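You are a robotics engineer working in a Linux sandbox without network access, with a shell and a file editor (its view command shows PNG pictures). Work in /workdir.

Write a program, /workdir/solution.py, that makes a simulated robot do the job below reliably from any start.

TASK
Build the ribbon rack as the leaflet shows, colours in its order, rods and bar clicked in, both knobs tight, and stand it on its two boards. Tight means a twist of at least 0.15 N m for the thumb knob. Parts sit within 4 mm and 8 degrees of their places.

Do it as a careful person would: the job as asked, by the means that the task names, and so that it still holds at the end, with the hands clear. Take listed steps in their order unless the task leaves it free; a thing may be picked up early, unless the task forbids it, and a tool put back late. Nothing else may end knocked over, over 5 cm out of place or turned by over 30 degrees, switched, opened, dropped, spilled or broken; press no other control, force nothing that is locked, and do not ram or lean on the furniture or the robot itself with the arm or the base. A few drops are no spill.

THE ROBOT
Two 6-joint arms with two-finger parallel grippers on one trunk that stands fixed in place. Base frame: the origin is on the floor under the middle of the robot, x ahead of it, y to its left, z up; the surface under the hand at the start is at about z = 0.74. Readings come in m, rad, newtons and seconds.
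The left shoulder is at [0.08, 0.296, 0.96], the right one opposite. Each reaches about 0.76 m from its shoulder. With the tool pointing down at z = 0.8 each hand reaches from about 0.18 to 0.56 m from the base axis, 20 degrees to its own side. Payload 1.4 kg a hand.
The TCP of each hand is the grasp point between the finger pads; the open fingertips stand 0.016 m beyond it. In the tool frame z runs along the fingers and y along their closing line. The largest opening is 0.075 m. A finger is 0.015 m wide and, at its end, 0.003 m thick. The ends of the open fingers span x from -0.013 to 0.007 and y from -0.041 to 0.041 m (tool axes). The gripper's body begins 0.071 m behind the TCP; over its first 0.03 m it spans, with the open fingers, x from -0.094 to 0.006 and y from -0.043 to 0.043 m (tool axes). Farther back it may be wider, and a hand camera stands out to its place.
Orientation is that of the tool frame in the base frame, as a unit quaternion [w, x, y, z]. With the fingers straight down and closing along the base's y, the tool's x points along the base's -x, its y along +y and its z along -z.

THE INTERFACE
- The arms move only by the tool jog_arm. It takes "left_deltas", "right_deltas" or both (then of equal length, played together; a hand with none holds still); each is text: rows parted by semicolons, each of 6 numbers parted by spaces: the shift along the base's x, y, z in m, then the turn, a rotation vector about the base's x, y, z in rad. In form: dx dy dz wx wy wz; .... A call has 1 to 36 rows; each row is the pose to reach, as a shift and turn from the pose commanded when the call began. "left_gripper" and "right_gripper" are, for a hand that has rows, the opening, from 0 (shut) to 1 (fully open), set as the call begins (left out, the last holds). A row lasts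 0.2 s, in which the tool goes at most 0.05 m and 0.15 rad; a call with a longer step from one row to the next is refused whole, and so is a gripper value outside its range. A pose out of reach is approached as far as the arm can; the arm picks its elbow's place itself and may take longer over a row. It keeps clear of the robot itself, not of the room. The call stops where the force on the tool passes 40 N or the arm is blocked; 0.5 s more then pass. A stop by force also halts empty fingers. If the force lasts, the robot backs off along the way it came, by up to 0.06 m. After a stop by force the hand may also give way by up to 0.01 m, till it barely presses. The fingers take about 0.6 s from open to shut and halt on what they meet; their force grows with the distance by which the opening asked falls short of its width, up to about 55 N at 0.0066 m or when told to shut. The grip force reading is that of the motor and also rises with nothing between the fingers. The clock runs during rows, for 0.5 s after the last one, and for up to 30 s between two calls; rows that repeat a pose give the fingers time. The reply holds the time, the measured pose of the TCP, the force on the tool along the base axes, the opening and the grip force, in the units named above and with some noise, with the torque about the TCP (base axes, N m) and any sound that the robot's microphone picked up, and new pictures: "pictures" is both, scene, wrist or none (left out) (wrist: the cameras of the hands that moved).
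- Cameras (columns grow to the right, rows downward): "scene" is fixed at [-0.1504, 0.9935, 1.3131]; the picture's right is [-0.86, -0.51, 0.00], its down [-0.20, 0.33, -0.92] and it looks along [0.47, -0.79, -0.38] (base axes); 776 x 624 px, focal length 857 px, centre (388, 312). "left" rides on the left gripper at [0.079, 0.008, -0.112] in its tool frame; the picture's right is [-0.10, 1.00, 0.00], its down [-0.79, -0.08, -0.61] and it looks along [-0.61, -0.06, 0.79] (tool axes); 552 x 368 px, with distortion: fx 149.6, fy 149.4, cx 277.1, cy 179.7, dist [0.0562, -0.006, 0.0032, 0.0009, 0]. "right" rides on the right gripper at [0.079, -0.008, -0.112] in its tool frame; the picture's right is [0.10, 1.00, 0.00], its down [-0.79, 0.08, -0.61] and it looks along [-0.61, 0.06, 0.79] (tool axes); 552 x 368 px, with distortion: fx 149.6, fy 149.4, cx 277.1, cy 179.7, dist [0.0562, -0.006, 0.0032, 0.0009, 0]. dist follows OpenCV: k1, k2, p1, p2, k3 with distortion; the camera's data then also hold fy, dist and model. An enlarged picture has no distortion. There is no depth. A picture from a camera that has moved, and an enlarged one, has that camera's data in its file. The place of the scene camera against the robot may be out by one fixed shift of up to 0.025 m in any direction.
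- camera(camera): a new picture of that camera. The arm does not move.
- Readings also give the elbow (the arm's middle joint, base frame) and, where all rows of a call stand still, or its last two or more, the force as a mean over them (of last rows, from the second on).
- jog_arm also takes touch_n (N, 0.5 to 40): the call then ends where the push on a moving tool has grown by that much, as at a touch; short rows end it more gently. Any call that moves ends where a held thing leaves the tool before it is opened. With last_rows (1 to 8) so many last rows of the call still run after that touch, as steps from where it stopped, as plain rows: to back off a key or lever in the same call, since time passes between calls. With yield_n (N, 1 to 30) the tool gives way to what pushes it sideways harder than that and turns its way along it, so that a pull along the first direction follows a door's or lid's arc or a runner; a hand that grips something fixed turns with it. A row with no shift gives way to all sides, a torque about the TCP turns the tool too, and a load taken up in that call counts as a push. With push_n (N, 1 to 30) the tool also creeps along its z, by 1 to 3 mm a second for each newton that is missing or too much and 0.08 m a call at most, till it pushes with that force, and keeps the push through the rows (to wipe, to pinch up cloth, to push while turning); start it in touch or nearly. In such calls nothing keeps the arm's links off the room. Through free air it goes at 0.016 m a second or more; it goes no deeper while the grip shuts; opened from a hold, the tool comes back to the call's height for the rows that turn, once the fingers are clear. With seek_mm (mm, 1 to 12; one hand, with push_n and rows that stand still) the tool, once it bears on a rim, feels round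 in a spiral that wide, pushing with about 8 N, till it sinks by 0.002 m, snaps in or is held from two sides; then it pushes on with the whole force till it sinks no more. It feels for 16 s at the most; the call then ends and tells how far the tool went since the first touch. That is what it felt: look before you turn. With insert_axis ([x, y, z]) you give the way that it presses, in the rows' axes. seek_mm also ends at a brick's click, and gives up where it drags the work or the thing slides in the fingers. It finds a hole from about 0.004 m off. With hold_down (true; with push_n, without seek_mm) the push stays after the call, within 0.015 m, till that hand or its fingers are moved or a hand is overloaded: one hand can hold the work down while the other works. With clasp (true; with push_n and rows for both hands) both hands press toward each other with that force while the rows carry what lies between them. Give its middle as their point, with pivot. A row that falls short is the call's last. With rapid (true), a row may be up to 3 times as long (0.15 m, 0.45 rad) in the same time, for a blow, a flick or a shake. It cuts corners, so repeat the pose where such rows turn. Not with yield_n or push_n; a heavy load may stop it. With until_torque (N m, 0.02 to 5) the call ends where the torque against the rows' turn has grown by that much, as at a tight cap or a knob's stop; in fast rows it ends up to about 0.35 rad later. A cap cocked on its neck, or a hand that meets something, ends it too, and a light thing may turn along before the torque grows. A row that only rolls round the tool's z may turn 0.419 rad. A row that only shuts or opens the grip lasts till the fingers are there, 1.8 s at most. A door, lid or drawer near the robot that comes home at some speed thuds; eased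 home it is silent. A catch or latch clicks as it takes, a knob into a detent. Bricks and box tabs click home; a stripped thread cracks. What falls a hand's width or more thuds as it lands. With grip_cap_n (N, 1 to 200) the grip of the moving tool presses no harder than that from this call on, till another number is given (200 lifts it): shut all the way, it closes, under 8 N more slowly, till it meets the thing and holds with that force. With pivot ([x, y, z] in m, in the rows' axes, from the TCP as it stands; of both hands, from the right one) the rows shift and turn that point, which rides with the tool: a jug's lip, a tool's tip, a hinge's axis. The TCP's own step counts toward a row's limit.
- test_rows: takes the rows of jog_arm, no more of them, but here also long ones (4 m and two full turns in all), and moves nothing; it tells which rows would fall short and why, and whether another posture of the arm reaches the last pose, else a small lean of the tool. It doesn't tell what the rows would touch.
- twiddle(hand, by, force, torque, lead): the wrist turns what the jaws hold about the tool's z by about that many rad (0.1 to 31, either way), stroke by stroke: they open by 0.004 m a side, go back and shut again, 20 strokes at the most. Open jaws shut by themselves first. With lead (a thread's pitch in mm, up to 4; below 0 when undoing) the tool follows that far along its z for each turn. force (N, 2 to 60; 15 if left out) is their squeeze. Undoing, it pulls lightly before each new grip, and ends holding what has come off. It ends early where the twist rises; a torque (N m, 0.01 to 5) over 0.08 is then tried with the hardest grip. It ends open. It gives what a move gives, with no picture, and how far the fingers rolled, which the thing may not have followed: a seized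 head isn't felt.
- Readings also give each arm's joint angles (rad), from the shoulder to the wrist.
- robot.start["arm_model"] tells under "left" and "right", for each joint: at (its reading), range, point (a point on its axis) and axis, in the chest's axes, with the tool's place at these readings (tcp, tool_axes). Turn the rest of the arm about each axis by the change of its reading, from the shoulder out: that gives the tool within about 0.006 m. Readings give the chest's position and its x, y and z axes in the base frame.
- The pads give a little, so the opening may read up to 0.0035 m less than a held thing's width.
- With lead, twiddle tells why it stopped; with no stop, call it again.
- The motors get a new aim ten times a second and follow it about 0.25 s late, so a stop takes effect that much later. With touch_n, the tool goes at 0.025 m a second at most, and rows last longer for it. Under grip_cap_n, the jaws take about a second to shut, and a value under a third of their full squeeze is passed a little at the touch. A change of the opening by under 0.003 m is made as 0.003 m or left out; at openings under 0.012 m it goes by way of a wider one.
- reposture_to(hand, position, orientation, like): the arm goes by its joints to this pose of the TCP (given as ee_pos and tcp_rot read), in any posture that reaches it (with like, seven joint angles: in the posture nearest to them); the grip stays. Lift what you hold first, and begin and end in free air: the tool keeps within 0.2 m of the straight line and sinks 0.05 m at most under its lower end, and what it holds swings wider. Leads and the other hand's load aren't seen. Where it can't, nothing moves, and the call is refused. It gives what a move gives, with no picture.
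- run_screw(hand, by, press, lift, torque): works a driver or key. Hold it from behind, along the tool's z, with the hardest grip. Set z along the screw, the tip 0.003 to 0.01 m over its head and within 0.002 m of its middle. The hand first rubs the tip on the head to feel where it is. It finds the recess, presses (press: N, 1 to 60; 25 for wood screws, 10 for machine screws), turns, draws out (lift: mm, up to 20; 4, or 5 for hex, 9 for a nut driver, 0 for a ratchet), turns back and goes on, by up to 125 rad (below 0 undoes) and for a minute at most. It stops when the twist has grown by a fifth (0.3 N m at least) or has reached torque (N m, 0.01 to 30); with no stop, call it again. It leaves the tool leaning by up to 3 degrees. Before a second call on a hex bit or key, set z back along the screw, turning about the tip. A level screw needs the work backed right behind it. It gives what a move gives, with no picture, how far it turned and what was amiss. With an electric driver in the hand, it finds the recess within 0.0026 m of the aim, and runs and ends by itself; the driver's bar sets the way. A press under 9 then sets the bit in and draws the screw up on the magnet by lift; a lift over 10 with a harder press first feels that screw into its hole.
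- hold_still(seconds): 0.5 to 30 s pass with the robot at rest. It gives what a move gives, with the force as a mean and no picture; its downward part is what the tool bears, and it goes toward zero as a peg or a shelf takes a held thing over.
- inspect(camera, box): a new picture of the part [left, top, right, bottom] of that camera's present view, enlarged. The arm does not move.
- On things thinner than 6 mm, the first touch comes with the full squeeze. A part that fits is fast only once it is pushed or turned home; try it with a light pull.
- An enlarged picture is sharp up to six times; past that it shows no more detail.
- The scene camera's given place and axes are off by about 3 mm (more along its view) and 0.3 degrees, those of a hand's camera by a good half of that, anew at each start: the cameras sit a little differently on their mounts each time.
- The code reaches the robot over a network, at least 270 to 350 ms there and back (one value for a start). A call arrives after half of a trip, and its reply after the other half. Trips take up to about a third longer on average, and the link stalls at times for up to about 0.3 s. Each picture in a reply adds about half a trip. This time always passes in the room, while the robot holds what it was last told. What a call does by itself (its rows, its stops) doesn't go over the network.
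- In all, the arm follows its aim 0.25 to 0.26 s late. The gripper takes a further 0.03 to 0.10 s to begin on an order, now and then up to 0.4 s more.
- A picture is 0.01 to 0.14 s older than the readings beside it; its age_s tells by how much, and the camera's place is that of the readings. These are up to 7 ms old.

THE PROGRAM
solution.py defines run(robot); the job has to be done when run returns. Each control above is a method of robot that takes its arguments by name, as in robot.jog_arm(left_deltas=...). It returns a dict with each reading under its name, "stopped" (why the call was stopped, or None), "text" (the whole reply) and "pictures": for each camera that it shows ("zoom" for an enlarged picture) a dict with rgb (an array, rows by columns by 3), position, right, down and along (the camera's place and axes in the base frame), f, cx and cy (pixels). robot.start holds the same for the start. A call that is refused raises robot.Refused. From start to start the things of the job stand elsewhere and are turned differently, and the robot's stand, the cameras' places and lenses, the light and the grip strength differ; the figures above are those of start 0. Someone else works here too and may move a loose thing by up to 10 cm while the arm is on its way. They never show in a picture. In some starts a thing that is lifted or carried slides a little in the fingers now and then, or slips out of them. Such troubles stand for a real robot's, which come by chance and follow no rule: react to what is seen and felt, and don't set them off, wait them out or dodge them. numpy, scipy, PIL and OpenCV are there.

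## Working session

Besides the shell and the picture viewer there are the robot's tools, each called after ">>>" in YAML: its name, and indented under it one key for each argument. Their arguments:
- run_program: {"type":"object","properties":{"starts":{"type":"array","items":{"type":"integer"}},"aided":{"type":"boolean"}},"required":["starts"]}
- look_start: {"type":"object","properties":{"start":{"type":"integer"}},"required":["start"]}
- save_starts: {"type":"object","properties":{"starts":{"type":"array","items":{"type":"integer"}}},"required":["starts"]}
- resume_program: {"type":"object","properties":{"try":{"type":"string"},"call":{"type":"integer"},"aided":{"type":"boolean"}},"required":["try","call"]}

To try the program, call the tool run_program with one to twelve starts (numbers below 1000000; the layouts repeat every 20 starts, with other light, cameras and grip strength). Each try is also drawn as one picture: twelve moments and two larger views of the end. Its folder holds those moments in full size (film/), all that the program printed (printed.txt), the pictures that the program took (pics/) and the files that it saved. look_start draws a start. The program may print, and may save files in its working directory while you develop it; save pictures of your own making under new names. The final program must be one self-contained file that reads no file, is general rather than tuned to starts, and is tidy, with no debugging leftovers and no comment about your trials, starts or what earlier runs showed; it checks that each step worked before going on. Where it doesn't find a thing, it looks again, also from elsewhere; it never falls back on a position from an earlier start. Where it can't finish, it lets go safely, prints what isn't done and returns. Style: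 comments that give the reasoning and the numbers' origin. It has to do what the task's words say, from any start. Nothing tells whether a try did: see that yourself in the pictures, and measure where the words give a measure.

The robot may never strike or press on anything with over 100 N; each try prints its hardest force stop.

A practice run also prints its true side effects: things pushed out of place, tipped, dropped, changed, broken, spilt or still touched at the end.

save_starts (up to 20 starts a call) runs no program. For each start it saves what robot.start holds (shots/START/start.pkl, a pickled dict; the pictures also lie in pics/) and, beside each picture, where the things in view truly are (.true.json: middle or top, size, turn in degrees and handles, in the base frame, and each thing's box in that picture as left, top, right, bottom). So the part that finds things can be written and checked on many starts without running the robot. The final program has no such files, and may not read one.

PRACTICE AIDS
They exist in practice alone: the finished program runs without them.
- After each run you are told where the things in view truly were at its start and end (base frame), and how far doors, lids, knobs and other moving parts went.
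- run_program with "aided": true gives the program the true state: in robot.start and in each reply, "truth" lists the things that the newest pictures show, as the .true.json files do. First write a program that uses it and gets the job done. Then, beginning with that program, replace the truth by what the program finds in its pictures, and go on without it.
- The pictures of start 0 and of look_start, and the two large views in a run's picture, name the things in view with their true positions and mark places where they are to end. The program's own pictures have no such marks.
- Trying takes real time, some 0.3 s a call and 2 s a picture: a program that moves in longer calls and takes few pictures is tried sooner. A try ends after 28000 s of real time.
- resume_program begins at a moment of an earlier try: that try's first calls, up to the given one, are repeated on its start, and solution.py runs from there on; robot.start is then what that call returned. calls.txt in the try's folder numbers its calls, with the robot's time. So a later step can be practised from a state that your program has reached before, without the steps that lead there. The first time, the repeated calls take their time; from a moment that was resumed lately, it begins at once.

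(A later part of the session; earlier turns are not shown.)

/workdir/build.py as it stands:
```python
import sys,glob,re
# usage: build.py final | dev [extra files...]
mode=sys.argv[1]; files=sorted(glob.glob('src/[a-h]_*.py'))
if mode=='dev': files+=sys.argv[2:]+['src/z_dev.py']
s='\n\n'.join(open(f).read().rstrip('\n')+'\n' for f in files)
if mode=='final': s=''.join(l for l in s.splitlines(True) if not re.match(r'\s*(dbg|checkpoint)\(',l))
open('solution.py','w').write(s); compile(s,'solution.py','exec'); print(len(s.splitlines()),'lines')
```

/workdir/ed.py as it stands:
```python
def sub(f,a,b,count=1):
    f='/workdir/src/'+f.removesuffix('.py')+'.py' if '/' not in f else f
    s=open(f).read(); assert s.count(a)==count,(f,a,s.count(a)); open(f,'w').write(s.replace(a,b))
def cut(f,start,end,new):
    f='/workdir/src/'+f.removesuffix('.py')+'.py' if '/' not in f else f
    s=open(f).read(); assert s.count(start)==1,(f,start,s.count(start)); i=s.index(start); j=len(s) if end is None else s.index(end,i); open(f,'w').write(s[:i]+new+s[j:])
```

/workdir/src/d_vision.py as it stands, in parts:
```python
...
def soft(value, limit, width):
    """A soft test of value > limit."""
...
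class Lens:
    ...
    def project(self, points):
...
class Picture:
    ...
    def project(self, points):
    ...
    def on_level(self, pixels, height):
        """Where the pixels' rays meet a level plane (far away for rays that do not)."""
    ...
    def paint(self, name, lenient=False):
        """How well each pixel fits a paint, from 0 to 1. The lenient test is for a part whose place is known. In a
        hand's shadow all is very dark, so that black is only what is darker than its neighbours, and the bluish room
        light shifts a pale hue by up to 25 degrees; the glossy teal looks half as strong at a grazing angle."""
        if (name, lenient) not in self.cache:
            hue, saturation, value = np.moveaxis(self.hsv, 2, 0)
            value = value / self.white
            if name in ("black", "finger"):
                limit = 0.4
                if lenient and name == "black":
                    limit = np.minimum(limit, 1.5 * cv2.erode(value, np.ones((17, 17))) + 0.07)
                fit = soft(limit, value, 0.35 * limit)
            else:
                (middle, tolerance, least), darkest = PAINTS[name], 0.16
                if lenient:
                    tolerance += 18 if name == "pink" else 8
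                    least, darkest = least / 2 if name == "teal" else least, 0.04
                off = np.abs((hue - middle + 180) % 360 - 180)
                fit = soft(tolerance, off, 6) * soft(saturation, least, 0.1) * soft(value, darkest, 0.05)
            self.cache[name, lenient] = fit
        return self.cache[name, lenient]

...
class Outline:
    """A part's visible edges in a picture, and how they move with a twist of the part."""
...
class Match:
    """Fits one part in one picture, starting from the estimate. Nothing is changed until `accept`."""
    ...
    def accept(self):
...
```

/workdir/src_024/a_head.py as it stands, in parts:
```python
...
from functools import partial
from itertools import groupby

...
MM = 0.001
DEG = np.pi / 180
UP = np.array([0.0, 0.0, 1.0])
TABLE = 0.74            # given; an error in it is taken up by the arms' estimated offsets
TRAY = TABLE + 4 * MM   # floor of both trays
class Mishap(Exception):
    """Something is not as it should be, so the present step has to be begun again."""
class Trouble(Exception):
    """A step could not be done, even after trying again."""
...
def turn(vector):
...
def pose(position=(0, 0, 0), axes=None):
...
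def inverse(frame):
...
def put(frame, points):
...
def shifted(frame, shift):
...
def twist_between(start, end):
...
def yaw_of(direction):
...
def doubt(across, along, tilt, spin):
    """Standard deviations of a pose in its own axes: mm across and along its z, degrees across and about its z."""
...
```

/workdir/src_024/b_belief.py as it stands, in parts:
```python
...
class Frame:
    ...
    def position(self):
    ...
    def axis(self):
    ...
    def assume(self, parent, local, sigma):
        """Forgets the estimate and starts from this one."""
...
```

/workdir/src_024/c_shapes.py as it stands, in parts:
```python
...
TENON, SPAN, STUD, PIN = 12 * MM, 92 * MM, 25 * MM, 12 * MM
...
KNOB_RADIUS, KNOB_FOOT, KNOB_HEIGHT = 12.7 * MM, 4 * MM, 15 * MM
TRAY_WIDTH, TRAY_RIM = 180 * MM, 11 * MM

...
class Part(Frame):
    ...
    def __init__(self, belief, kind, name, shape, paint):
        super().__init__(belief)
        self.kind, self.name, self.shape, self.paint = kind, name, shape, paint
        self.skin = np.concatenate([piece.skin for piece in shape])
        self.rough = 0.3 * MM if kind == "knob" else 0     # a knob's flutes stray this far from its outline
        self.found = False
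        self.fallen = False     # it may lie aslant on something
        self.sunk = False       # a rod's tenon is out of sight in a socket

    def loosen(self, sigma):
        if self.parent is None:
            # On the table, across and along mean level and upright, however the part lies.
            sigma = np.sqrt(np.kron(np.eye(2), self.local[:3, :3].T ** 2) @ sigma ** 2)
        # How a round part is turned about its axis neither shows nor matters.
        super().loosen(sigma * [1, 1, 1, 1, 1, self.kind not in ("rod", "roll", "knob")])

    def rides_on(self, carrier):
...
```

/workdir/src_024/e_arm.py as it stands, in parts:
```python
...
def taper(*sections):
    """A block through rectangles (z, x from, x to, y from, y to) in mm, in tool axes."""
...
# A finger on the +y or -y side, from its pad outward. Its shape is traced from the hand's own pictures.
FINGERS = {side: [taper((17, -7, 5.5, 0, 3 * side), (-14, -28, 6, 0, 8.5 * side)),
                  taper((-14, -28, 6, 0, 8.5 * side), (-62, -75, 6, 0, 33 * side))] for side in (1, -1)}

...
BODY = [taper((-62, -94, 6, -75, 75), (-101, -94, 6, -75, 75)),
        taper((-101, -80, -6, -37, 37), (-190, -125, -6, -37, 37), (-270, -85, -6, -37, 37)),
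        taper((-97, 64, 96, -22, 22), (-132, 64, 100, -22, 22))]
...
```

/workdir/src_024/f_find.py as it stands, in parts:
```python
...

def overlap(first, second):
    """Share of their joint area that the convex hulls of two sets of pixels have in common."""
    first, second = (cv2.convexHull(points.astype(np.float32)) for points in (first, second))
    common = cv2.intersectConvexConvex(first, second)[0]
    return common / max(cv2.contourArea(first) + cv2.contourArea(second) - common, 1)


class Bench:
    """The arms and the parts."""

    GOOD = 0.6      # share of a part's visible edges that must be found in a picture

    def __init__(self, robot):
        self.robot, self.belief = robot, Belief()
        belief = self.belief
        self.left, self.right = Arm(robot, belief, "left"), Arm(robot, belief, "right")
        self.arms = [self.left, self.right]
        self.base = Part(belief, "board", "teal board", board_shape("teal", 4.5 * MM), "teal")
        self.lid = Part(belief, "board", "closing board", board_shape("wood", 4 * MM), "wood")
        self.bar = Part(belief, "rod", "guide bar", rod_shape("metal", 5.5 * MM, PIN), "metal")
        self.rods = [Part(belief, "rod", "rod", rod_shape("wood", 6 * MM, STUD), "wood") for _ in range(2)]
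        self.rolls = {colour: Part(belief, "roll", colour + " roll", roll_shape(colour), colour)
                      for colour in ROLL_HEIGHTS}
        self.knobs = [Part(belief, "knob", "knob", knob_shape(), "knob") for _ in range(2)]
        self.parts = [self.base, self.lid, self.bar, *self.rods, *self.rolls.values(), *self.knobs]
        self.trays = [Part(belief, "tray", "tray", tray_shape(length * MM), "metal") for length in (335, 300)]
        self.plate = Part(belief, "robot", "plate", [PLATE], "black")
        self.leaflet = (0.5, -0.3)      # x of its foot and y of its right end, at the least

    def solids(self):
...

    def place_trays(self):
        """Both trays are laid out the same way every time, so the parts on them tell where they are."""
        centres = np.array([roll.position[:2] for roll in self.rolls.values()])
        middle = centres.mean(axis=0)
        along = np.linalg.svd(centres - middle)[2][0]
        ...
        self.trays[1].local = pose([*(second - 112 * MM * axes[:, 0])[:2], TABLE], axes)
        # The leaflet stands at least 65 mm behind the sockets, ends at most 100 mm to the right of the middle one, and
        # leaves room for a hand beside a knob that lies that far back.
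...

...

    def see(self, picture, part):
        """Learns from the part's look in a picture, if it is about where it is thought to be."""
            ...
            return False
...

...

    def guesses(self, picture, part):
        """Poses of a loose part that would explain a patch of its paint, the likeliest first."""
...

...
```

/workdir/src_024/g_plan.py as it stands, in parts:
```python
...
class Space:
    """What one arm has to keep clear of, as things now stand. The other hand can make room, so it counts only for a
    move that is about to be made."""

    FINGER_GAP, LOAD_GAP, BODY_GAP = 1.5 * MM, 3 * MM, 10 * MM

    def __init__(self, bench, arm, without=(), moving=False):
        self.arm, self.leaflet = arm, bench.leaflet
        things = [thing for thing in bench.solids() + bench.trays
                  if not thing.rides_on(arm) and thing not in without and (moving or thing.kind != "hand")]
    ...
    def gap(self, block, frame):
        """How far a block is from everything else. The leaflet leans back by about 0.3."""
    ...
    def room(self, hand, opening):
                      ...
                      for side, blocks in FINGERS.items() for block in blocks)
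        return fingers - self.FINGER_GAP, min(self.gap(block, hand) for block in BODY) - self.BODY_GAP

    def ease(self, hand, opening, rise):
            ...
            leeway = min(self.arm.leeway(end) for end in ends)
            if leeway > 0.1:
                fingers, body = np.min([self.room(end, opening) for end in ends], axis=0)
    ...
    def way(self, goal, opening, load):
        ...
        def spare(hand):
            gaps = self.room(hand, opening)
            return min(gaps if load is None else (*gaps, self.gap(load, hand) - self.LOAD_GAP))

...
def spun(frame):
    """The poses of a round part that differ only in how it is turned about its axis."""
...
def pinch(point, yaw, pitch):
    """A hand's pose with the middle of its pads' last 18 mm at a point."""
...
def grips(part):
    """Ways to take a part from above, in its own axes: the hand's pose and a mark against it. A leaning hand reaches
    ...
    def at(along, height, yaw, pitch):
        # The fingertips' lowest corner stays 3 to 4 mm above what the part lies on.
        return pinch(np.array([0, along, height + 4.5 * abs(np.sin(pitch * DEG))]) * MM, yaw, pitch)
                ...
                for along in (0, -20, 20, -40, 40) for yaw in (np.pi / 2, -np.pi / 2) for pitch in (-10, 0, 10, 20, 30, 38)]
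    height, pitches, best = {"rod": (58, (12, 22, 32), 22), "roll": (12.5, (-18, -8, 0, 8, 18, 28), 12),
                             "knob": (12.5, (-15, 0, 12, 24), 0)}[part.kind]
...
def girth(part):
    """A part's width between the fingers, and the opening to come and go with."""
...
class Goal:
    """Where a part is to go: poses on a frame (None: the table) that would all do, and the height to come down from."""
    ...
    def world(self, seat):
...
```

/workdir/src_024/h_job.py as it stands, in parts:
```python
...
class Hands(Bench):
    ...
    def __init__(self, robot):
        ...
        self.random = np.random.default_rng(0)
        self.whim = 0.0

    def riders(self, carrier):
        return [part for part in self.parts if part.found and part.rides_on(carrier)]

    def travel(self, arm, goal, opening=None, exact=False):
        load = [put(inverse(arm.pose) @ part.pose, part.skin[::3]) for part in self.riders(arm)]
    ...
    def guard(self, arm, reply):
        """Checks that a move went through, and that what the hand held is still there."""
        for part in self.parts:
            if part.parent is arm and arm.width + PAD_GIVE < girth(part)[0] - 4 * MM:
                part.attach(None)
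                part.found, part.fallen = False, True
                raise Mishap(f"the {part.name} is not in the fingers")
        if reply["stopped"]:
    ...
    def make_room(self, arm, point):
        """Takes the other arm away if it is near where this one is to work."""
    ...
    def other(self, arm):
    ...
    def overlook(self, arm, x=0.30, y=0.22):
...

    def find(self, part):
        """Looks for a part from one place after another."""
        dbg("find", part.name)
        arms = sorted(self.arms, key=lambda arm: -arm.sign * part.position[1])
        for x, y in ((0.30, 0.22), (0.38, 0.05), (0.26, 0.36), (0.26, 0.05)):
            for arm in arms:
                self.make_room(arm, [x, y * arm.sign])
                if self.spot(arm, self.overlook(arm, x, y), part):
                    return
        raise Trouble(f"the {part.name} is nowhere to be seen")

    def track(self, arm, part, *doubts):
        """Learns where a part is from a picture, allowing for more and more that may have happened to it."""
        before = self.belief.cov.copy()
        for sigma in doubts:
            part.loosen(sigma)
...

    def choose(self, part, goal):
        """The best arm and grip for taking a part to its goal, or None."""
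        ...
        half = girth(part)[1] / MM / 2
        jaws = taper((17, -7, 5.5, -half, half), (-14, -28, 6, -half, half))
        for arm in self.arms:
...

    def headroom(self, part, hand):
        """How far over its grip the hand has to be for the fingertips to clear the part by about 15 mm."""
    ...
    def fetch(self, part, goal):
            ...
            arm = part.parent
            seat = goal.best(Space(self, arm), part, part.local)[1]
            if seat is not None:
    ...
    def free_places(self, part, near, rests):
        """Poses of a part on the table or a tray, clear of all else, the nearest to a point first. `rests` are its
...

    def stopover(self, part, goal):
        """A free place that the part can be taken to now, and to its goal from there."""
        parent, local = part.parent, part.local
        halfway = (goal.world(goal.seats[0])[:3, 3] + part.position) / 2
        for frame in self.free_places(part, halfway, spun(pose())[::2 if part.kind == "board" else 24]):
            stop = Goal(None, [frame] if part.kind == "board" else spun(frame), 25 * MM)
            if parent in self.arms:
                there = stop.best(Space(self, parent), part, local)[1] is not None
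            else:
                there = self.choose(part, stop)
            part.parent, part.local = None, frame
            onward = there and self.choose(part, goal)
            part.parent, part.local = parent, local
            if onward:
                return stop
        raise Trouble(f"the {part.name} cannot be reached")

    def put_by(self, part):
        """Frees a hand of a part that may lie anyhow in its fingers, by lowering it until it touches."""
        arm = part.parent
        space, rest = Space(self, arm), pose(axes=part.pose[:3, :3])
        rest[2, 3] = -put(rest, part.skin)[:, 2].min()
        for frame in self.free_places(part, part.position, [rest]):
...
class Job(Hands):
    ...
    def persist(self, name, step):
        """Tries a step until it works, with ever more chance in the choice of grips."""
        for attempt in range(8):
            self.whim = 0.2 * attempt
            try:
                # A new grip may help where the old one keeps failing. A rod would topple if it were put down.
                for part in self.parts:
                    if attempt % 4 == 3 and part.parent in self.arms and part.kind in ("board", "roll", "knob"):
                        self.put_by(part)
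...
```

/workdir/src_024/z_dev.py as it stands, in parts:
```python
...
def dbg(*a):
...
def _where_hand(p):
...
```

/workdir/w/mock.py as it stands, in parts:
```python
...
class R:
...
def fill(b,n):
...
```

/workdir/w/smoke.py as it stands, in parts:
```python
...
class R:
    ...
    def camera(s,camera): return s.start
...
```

```bash
cd /workdir && cat > w/e2.py <<'E'
import sys; sys.path.insert(0,'/workdir')
from ed import *
cut('f_find','def overlap(first, second):','class Bench:','''def hull(pixels):
    return cv2.convexHull(pixels.astype(np.float32))


def centroid(outline):
    moments = cv2.moments(outline)
    return np.float32([moments["m10"], moments["m01"]]) / max(moments["m00"], 1e-6)


def overlap(first, second):
    """Share of their joint area that two convex outlines have in common when they are centred on each other."""
    common = cv2.intersectConvexConvex(first - centroid(first), second - centroid(second))[0]
    return common / max(cv2.contourArea(first) + cv2.contourArea(second) - common, 1)


def rests(part, on_side, step):
    """Poses of a part on a floor at the origin, `step` degrees apart. An upright rod stands in a socket."""
    yaws = [pose(axes=turn(angle * DEG * UP)) for angle in range(0, 360, step)]
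    if on_side:
        return [yaw @ pose(part.skin[:, 0].max() * UP, turn([0, np.pi / 2, 0])) for yaw in yaws]
    return [pose(SOCKET * (part.kind == "rod") * UP)] if part.round else yaws


''')
sub('c_shapes','TRAY_WIDTH, TRAY_RIM = 180 * MM, 11 * MM','TRAY_WIDTH, TRAY_RIM, SOCKET = 180 * MM, 11 * MM, 14 * MM')
sub('c_shapes','''        self.found = False
        self.fallen = False     # it may lie aslant on something
''','''        self.round = kind in ("rod", "roll", "knob")
        self.found = False
        self.fallen = False     # it may lie on its side, or aslant on something
''')
sub('c_shapes','''self.kind not in ("rod", "roll", "knob")])
''','''not self.round])

    @property
    def on_side(self):
        return abs(self.axis[2]) < 0.7
''')
sub('f_find','''    def place_trays(self):''','''    def riders(self, carrier):
        return [part for part in self.parts if part.found and part.rides_on(carrier)]

    def place_trays(self):''')
sub('h_job','''    def riders(self, carrier):
        return [part for part in self.parts if part.found and part.rides_on(carrier)]

''','')
cut('f_find','        # The leaflet stands at least 65 mm behind','    def see(','''        self.surveyed = True
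        # The leaflet stands at least 65 mm behind the sockets, and ends at most 100 mm to the right of the middle one.
        self.leaflet = (second[0] + 65 * MM, second[1] - 100 * MM)
        for part in self.parts:
            self.place_leaflet(part)

    def place_leaflet(self, part):
        """The leaflet stands behind all parts but those to its right, which leave room for a hand beside it."""
        foot, end = self.leaflet
        if part.position[1] > end:
            self.leaflet = (max(foot, put(part.pose, part.skin)[:, 0].max() + 10 * MM), end)
        elif part.position[0] > foot - 65 * MM:
            self.leaflet = (foot, max(end, part.position[1] + 85 * MM))

    def floor(self, point):
        """Height of the table, or of a tray's floor, at a point."""
        spots = [put(inverse(tray.pose), [*point[:2], TRAY]) for tray in self.trays]
        inside = any((tray.shape[0].planes @ [*spot, 1]).max() < 0 for tray, spot in zip(self.trays, spots))
        return TRAY if inside else TABLE

''')
sub('f_find','''        self.leaflet = (0.5, -0.3)      # x of its foot and y of its right end, at the least
''','''        self.leaflet = (0.5, -0.5)      # x of its foot and y of its right end, at the least
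        self.surveyed = False
''')
cut('f_find','    def guesses(self, picture, part):',None,'''    def patches(self, picture, whole):
        """Outlines of the patches in the paints of these parts, as far as no other part accounts for them."""
        paints = [whole[0].paint] + [part.paint for part in whole if part.paint not in ("metal", "black")]
        mask = np.max([picture.paint(paint) for paint in paints], axis=0) > 0.5
        for known in self.solids():
            points = put(inverse(picture.camera.pose) @ known.pose, known.skin)
            if known not in whole and points[:, 2].min() > 0:
                area = cv2.fillConvexPoly(np.zeros(mask.shape, np.uint8), hull(picture.lens.project(points)).astype(int), 1)
                mask &= cv2.dilate(area, np.ones((3, 3))) * picture.paint(known.paint, lenient=True) < 0.5
        # On the rack, the rolls' cream rims part one paint from the next.
        mask = cv2.morphologyEx(mask.astype(np.uint8), cv2.MORPH_CLOSE, np.ones((5, 5) if whole[1:] else (1, 1)))
        labels = cv2.connectedComponents(mask)[1]
        return [hull(np.argwhere(labels == label)[:, ::-1] + 0.5)
                for label in np.flatnonzero(np.bincount(labels.ravel()) >= 15)[1:]]

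    def guesses(self, picture, part):
        """For each of the likeliest patches, the few poses of a loose part that would explain it."""
        if part is self.bar and not part.fallen:
            # Bare metal has no colour to go by, but the tray's three sockets are evenly spaced in a row.
            first, second = (rod.pose for rod in self.rods)
            ends = [[shifted(a, a[:3, 3] - b[:3, 3])] for a, b in ((first, second), (second, first))]
            return ends if all(rod.found for rod in self.rods) else []
        whole = [part] + self.riders(part)
        # A rod's tenon and stud do not show its paint.
        coat = np.concatenate([put(inverse(part.pose) @ each.pose, each.skin[np.abs(each.skin[:, 2] - SPAN / 2) <= SPAN / 2])
                               for each in whole])[::len(whole)]
        ways = rests(part, False, 10) + rests(part, True, 10) * (part.fallen and part.kind != "board")
        groups = []
        for patch in self.patches(picture, whole):
            rated = []
            for rest in ways:
                middle = put(rest, coat).mean(axis=0)
                spot = picture.on_level(centroid(patch), TABLE + middle[2])
                # All that belongs to the job lies within this part of the table.
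                if 0.12 < spot[0] < 0.68 and -0.7 < spot[1] < 0.47:
                    floor = self.floor(spot) if self.surveyed else TABLE if part is self.base else TRAY
                    guess = shifted(rest, [*(spot - middle)[:2], floor])
                    drawn = hull(picture.project(put(guess, coat)))
                    rated.append((overlap(patch, drawn), shifted(guess, spot - picture.on_level(centroid(drawn), spot[2]))))
            rated.sort(key=lambda pair: -pair[0])
            group = []
            for share, guess in rated:
                if share > max(0.25, 0.7 * rated[0][0]) and all(np.linalg.norm(twist_between(guess, kept)[3:]) > 1 for kept in group):
                    group.append(guess)
            if group:
                groups.append((rated[0][0], group))
        return [group for share, group in sorted(groups, key=lambda pair: -pair[0])[:4]]

    def spot(self, arm, overview, part):
        """Looks for a loose part anywhere in an overview, and checks the guesses in enlarged pictures."""
        # A knob, or a part that has been moved, may lie on the table or on a tray.
        sigma = doubt(40, 2.5 if part.kind == "knob" or self.surveyed else 0.5, 1 if part.kind == "rod" else 0.2, 30)
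        part.found = False
        part.assume(None, part.pose, np.zeros(6))
        for group in self.guesses(overview, part):
            picture = arm.picture(np.concatenate([put(guess, part.skin) for guess in group]), margin=14 + 2 * len(self.riders(part)))
            rated = []
            for guess in group:
                part.assume(None, guess, doubt(40, 6, 6, 30) if part.fallen else sigma)
                part.sunk = part.kind == "rod" and not part.on_side
                match = Match(picture, part, self.solids(), doubt(7, 7, 7, 5))
                # Where other things hide most of a part, the rest of it could be anything.
                if match.count > 0.6 * len(Outline(picture, part, self.riders(part)).points):
                    rated.append((match.quality, match, guess))
            quality, match, guess = max(rated, key=lambda entry: entry[0], default=(0, None, None))
            if quality > self.GOOD + 0.1:
                part.assume(None, guess, doubt(40, 6, 6, 30) if part.fallen else sigma)
                part.sunk, part.found = part.kind == "rod" and not part.on_side, True
                match.accept()
                return True
        return False
''')
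sub('e_arm','taper((17, -7, 5.5, 0, 3 * side), (-14, -28, 6, 0, 8.5 * side))','taper((16, -6, 7, 0, 3 * side), (-14, -28, 7, 0, 8.5 * side))')
sub('e_arm','taper((-14, -28, 6, 0, 8.5 * side), (-62, -75, 6, 0, 33 * side))','taper((-14, -28, 7, 0, 8.5 * side), (-62, -75, 7, 0, 33 * side))')
sub('h_job','taper((17, -7, 5.5, -half, half), (-14, -28, 6, -half, half))','taper((16, -6, 7, -half, half), (-14, -28, 7, -half, half))')
sub('g_plan','''    move that is about to be made."""''','''    move that is about to be made. Plans keep margins, of which `slack` (0 to 1) gives up the most."""''')
sub('g_plan','''    FINGER_GAP, LOAD_GAP, BODY_GAP = 1.5 * MM, 3 * MM, 10 * MM

    def __init__(self, bench, arm, without=(), moving=False):
        self.arm, self.leaflet = arm, bench.leaflet
''','''    def __init__(self, bench, arm, without=(), moving=False, slack=0.0):
        self.arm, self.leaflet = arm, bench.leaflet
        self.finger_gap, self.body_gap, self.joint_gap = (2 - 2.5 * slack) * MM, (10 - 5 * slack) * MM, 0.1 - 0.05 * slack
''')
sub('g_plan','return fingers - self.FINGER_GAP, min(self.gap(block, hand) for block in BODY) - self.BODY_GAP','return fingers - self.finger_gap, min(self.gap(block, hand) for block in BODY) - self.body_gap')
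sub('g_plan','if leeway > 0.1:','if leeway > self.joint_gap:')
sub('g_plan','self.gap(load, hand) - self.LOAD_GAP','self.gap(load, hand) - 3 * MM')
sub('g_plan','''        # The fingertips' lowest corner stays 3 to 4 mm above what the part lies on.''','''        # The fingertips' lowest corner stays about 4 mm above what the part lies on.''')
sub('g_plan','''    height, pitches, best = {"rod"''','''    if part.on_side:
        # The fingertips lean back, so that the hand is not quite level when it has turned the part upright. On a rod
        # they come as near to the floor as they may.
        heights = (58 * MM, 76 * MM) if part.kind == "rod" else (part.skin[:, 2].mean(),)
        lift = max(0, 11.8 * MM - part.skin[:, 0].max())
        return [(pose(axes=turn(yaw_of(-part.pose[2, :2]) * UP)) @ pinch(np.array([-lift, 0, height]), 0, pitch), abs(pitch - 62) / 40)
                for height in heights for pitch in (56, 62, 68, 74)]
    height, pitches, best = {"rod"''')
sub('h_job','''        self.whim = 0.0
''','''        self.attempt = 0        # at the present step; later ones keep smaller margins and leave more to chance
''')
sub('h_job','''        """Tries a step until it works, with ever more chance in the choice of grips."""
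        for attempt in range(8):
            self.whim = 0.2 * attempt
''','''        """Tries a step until it works."""
        for self.attempt in range(8):
''')
sub('h_job','if attempt % 4 == 3 and','if self.attempt % 4 == 3 and')
cut('h_job','    def find(self, part):','    def track(','''    def find(self, part):
        """Looks for a part from one place after another, and then once more in case it has fallen over."""
        dbg("find", part.name)
        arms = sorted(self.arms, key=lambda arm: -arm.sign * part.position[1])
        for part.fallen in sorted({part.fallen, True}):
            for x, y in ((0.30, 0.22), (0.38, 0.05), (0.26, 0.36), (0.26, 0.05)):
                for arm in arms:
                    self.make_room(arm, [x, y * arm.sign])
                    if self.spot(arm, self.overlook(arm, x, y), part):
                        if self.surveyed:
                            self.place_leaflet(part)
                        return
        raise Trouble(f"the {part.name} is nowhere to be seen")

''')
sub('h_job','''        for part in self.parts:
            if not part.found:
                self.find(part)
        self.place_trays()
''','''        # The fingers may have hidden some. The bar comes last, as it is found by way of the rods.
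        for part in sorted(self.parts, key=lambda part: part is self.bar):
            if not part.found:
                self.find(part)
        self.place_trays()
''')
cut('h_job','    def choose(self, part, goal):','    def headroom(','''    def choose(self, part, goal=None):
        """The best arm and grip for taking a part to its goal, or None."""
        rated = []
        carried, slack = [part] + self.riders(part), min(self.attempt / 4, 0.6)
        half = girth(part)[1] / MM / 2
        jaws = taper((16, -6, 7, -half, half), (-14, -28, 7, -half, half))
        for arm in self.arms:
            here, there = Space(self, arm, slack=slack), Space(self, arm, carried, slack=slack)
            for grip, mark in grips(part):
                hand = part.pose @ grip
                ease = here.ease(hand, girth(part)[1], self.headroom(part, hand))
                # Nothing else, such as a tray's rim, may come between the fingers.
                between = there.gap(jaws, hand)
                if ease > 0 and between > 0.5 * MM:
                    ease += min(between / (3 * MM), 1) + (goal.best(there, part, inverse(grip))[0] if goal else 0)
                    rated.append((ease - mark + 0.2 * self.attempt * self.random.normal(), arm, grip))
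        ease, *choice = max(rated, key=lambda entry: entry[0], default=[-np.inf])
        dbg("choose", part.name, "%.2f" % ease, *([choice[0].side, _where_hand(part.pose @ choice[1])] if choice else []))
        return choice if ease > -np.inf else None

''')
sub('h_job','seat = goal.best(Space(self, arm), part, part.local)[1]','seat = goal.best(Space(self, arm, slack=1), part, part.local)[1]')
cut('h_job','    def stopover(self, part, goal):','    def put_by(','''    def stopover(self, part, goal):
        """A free place that the part can be taken to now, and to its goal from there."""
        parent, local = part.parent, part.local
        halfway = (goal.world(goal.seats[0])[:3, 3] + part.position) / 2
        places = self.free_places(part, halfway, rests(part, part.on_side, 30))
        # An upright rod would topple.
        if (part.kind != "rod" or part.on_side) and (parent in self.arms or self.choose(part)):
            for frame in islice(places, 300):
                stop = Goal(None, spun(frame) if part.round and not part.on_side else [frame], 25 * MM)
                if parent in self.arms:
                    there = stop.best(Space(self, parent, slack=0.6), part, local)[1] is not None
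                else:
                    there = self.choose(part, stop)
                part.parent, part.local = None, frame
                onward = there and self.choose(part, goal)
                part.parent, part.local = parent, local
                if onward:
                    return stop
        part.found = parent in self.arms
        raise Mishap(f"the {part.name} cannot be taken to its place")

''')
sub('h_job','space, rest = Space(self, arm), pose(','space, rest = Space(self, arm, slack=1), pose(')
sub('a_head','from itertools import groupby','from itertools import groupby, islice')
sub('d_vision','''            else:
                (middle, tolerance, least), darkest''','''            elif name == "metal":
                # A colourless streak, lighter or darker than what is round it.
                around = cv2.medianBlur(np.clip(value * 200, 0, 255).astype(np.uint8), 21) / 200
                fit = soft(np.abs(value - around), 0.08, 0.04) * soft(0.25, saturation, 0.1)
            else:
                (middle, tolerance, least), darkest''')
E
python w/e2.py; python build.py dev; cd w; python pl.py q 0 1 2 3 4 5 6 7 8 9 > o1.txt & cd /workdir/w; python pl.py q 10 11 12 13 14 15 16 17 18 19; wait; cat o1.txt
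```

```text
1933 lines
10 19s [320.  47.] r0 r22 r32 r32 l18 l18 l-18 l28 l18 l-18 l28 l18 r10 r-15 r0
11 20s [320.  10.] r0 r22 r32 r32 r18 r8 l-18 l18 l18 l-18 l28 l28 r10 r12 r-15
12 20s [320.  46.] l-10 r22 r32 r32 l18 l18 l18 l18 l18 l18 l28 l18 r10 r12 r0
13 20s [320.  67.] l38 r22 r32 r32 l18 l18 l18 l28 l18 l18 l28 l18 r10 r12 r0
14 21s [320.  70.] r0 r22 r32 r32 l18 r18 l-18 l28 l18 l-18 l28 l18 r10 r12 r0
15 24s [320.  70.] r-10*7 r22 r32 r32 l18 l18 r28 l28 l18 l18 l28 l18 r10 r12 r0
16 20s [320.  70.] l0 r22 r32 r32 l18 l18 l-18 l18 l18 l-18 l18 l18 r10 r-15 r-15
17 22s [320.  70.] r10 r22 r32 r32 l18 l18 r18 l18 l18 l18 l28 l18 r10 r12 r0
18 20s [320.  70.] l38 r22 r32 r32 l18 l18 l18 l18 l18 l18 l28 l18 r10 r12 r0
19 20s [320.  70.] r0 r22 r32 r32 l18 r18 l-18 l18 l18 l-18 l28 l18 r10 r-15 r0
0 22s [320.  70.] l-10 r22 r32 r32 l18 l18 r28 l18 l18 l18 l18 l18 r10 r12 r0
1 26s [320.  15.] r-10*7 r22 r32 r32 l18 r18 l28 l18 l18 r18 l18 l8 r10 r12 r0
2 19s [320.  70.] r20 r22 r32 r32 l18 l18 l18 l18 l18 l18 l18 l18 r10 r12 r0
3 22s [320.  97.] r-10*7 r22 r32 r32 l18 l18 l18 l18 l18 l18 l28 l8 r0 r12 r12
4 21s [320.  81.] l10 r22 r32 r32 l18 l18 r18 l18 l18 l18 l18 l18 r10 r12 r12
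5 21s [320.  10.] r0 r22 r32 r32 r18 l18 l-18 l18 l18 l-18 l18 l28 r10 r12 r0
6 19s [320.  70.] l0 r22 r32 r32 l18 l18 l-18 l28 l18 l-18 l28 l18 r10 r12 r0
7 19s [320.  70.] l0 r22 r32 r32 l18 l18 l-18 l18 l18 l-18 l18 l18 r10 r12 r0
8 21s [320.  85.] l0 r22 r32 r32 l18 l18 r28 l18 l18 l8 l18 l8 r10 r12 r0
9 17s [320. -10.] l-10 r22 r32 r32 l18 l18 l-18 l18 l18 l-18 l18 l18 r10 FAIL putting a knob on the far rod: the knob cannot be taken to its place
```

```bash
cd /workdir/w; cat > t1.py <<'E'
from mock import *
for n in range(20):
    b=Job(R(n)); fill(b,n); b.place_trays()
    second=sorted((r.position for r in b.rods+[b.bar]),key=lambda a:a[1])[1]
    print(n,'socket',second[:2]*1e3,'leaflet',np.array(b.leaflet)*1e3,'knobs',*[(k.position*1e3).round() for k in b.knobs],'base',b.base.position[:2]*1e3)
E
python t1.py
```

```text
0 socket [ 533. -186.] leaflet [ 598. -286.] knobs [ 399. -260.  744.] [ 471. -236.  744.] base [434.  14.]
1 socket [ 520. -295.] leaflet [ 585. -395.] knobs [ 501. -438.  740.] [ 464. -338.  744.] base [475. -83.]
2 socket [ 543. -227.] leaflet [ 610.83 -327.  ] knobs [ 476. -271.  744.] [ 347. -383.  740.] base [512.   6.]
3 socket [ 506. -135.] leaflet [ 571. -235.] knobs [ 331. -195.  744.] [ 457. -189.  744.] base [451.  91.]
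4 socket [ 506. -175.] leaflet [ 571. -232.] knobs [ 358. -264.  740.] [ 551. -317.  740.] base [466.  24.]
5 socket [ 456. -289.] leaflet [ 521. -348.] knobs [ 500. -433.  740.] [ 306. -444.  740.] base [422. -87.]
6 socket [ 434. -212.] leaflet [ 501.19 -312.  ] knobs [ 361. -250.  744.] [ 256. -360.  740.] base [327.  -6.]
7 socket [ 480. -202.] leaflet [ 545. -302.] knobs [ 361. -332.  740.] [ 297. -339.  740.] base [410.  30.]
8 socket [ 518. -186.] leaflet [ 583. -286.] knobs [ 406. -242.  744.] [ 281. -351.  740.] base [405.  16.]
9 socket [ 437. -238.] leaflet [ 538.67 -338.  ] knobs [ 516. -335.  740.] [ 352. -377.  740.] base [344. -82.]
10 socket [ 454. -225.] leaflet [ 519. -325.] knobs [ 238. -280.  744.] [ 360. -405.  740.] base [296. -36.]
11 socket [ 457. -305.] leaflet [ 522. -405.] knobs [ 319. -436.  740.] [ 234. -450.  740.] base [294. -83.]
12 socket [ 495. -265.] leaflet [ 560. -355.] knobs [ 543. -440.  740.] [ 412. -464.  740.] base [380. -46.]
13 socket [ 480. -232.] leaflet [ 550.19 -279.  ] knobs [ 533. -364.  740.] [ 436. -414.  740.] base [484. -35.]
14 socket [ 454. -242.] leaflet [ 519. -257.] knobs [ 289. -419.  740.] [ 514. -342.  740.] base [343.   7.]
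15 socket [ 495. -199.] leaflet [ 560. -299.] knobs [ 321. -240.  744.] [ 358. -369.  740.] base [404. -39.]
16 socket [ 461. -196.] leaflet [ 526. -296.] knobs [ 235. -332.  740.] [ 250. -247.  744.] base [356.  19.]
17 socket [ 507. -255.] leaflet [ 572. -355.] knobs [ 489. -392.  740.] [ 314. -276.  744.] base [420.   5.]
18 socket [ 533. -241.] leaflet [ 626.37 -341.  ] knobs [ 396. -269.  744.] [ 408. -319.  744.] base [548. -35.]
19 socket [ 456. -224.] leaflet [ 521. -324.] knobs [ 237. -412.  740.] [ 316. -369.  740.] base [391.  -9.]
```

```bash
cd /workdir && ls && wc -l src/*.py && cat build.py ed.py
```

```text
build.py
dv.py
ed.py
mont.py
old
pics
replay.py
runs
shots
solution.py
src
src_024
start0
tr.sh
w
   127 src/a_head.py
    87 src/b_belief.py
   193 src/c_shapes.py
   275 src/d_vision.py
   275 src/e_arm.py
   174 src/f_find.py
   149 src/g_plan.py
   543 src/h_job.py
   100 src/z_dev.py
  1923 total
import sys,glob,re
# usage: build.py final | dev [extra files...]
mode=sys.argv[1]; files=sorted(glob.glob('src/[a-h]_*.py'))
if mode=='dev': files+=sys.argv[2:]+['src/z_dev.py']
s='\n\n'.join(open(f).read().rstrip('\n')+'\n' for f in files)
if mode=='final': s=''.join(l for l in s.splitlines(True) if not re.match(r'\s*(dbg|checkpoint)\(',l))
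open('solution.py','w').write(s); compile(s,'solution.py','exec'); print(len(s.splitlines()),'lines')
def sub(f,a,b,count=1):
    f='/workdir/src/'+f.removesuffix('.py')+'.py' if '/' not in f else f
    s=open(f).read(); assert s.count(a)==count,(f,a,s.count(a)); open(f,'w').write(s.replace(a,b))
def cut(f,start,end,new):
    f='/workdir/src/'+f.removesuffix('.py')+'.py' if '/' not in f else f
    s=open(f).read(); assert s.count(start)==1,(f,start,s.count(start)); i=s.index(start); j=len(s) if end is None else s.index(end,i); open(f,'w').write(s[:i]+new+s[j:])
```

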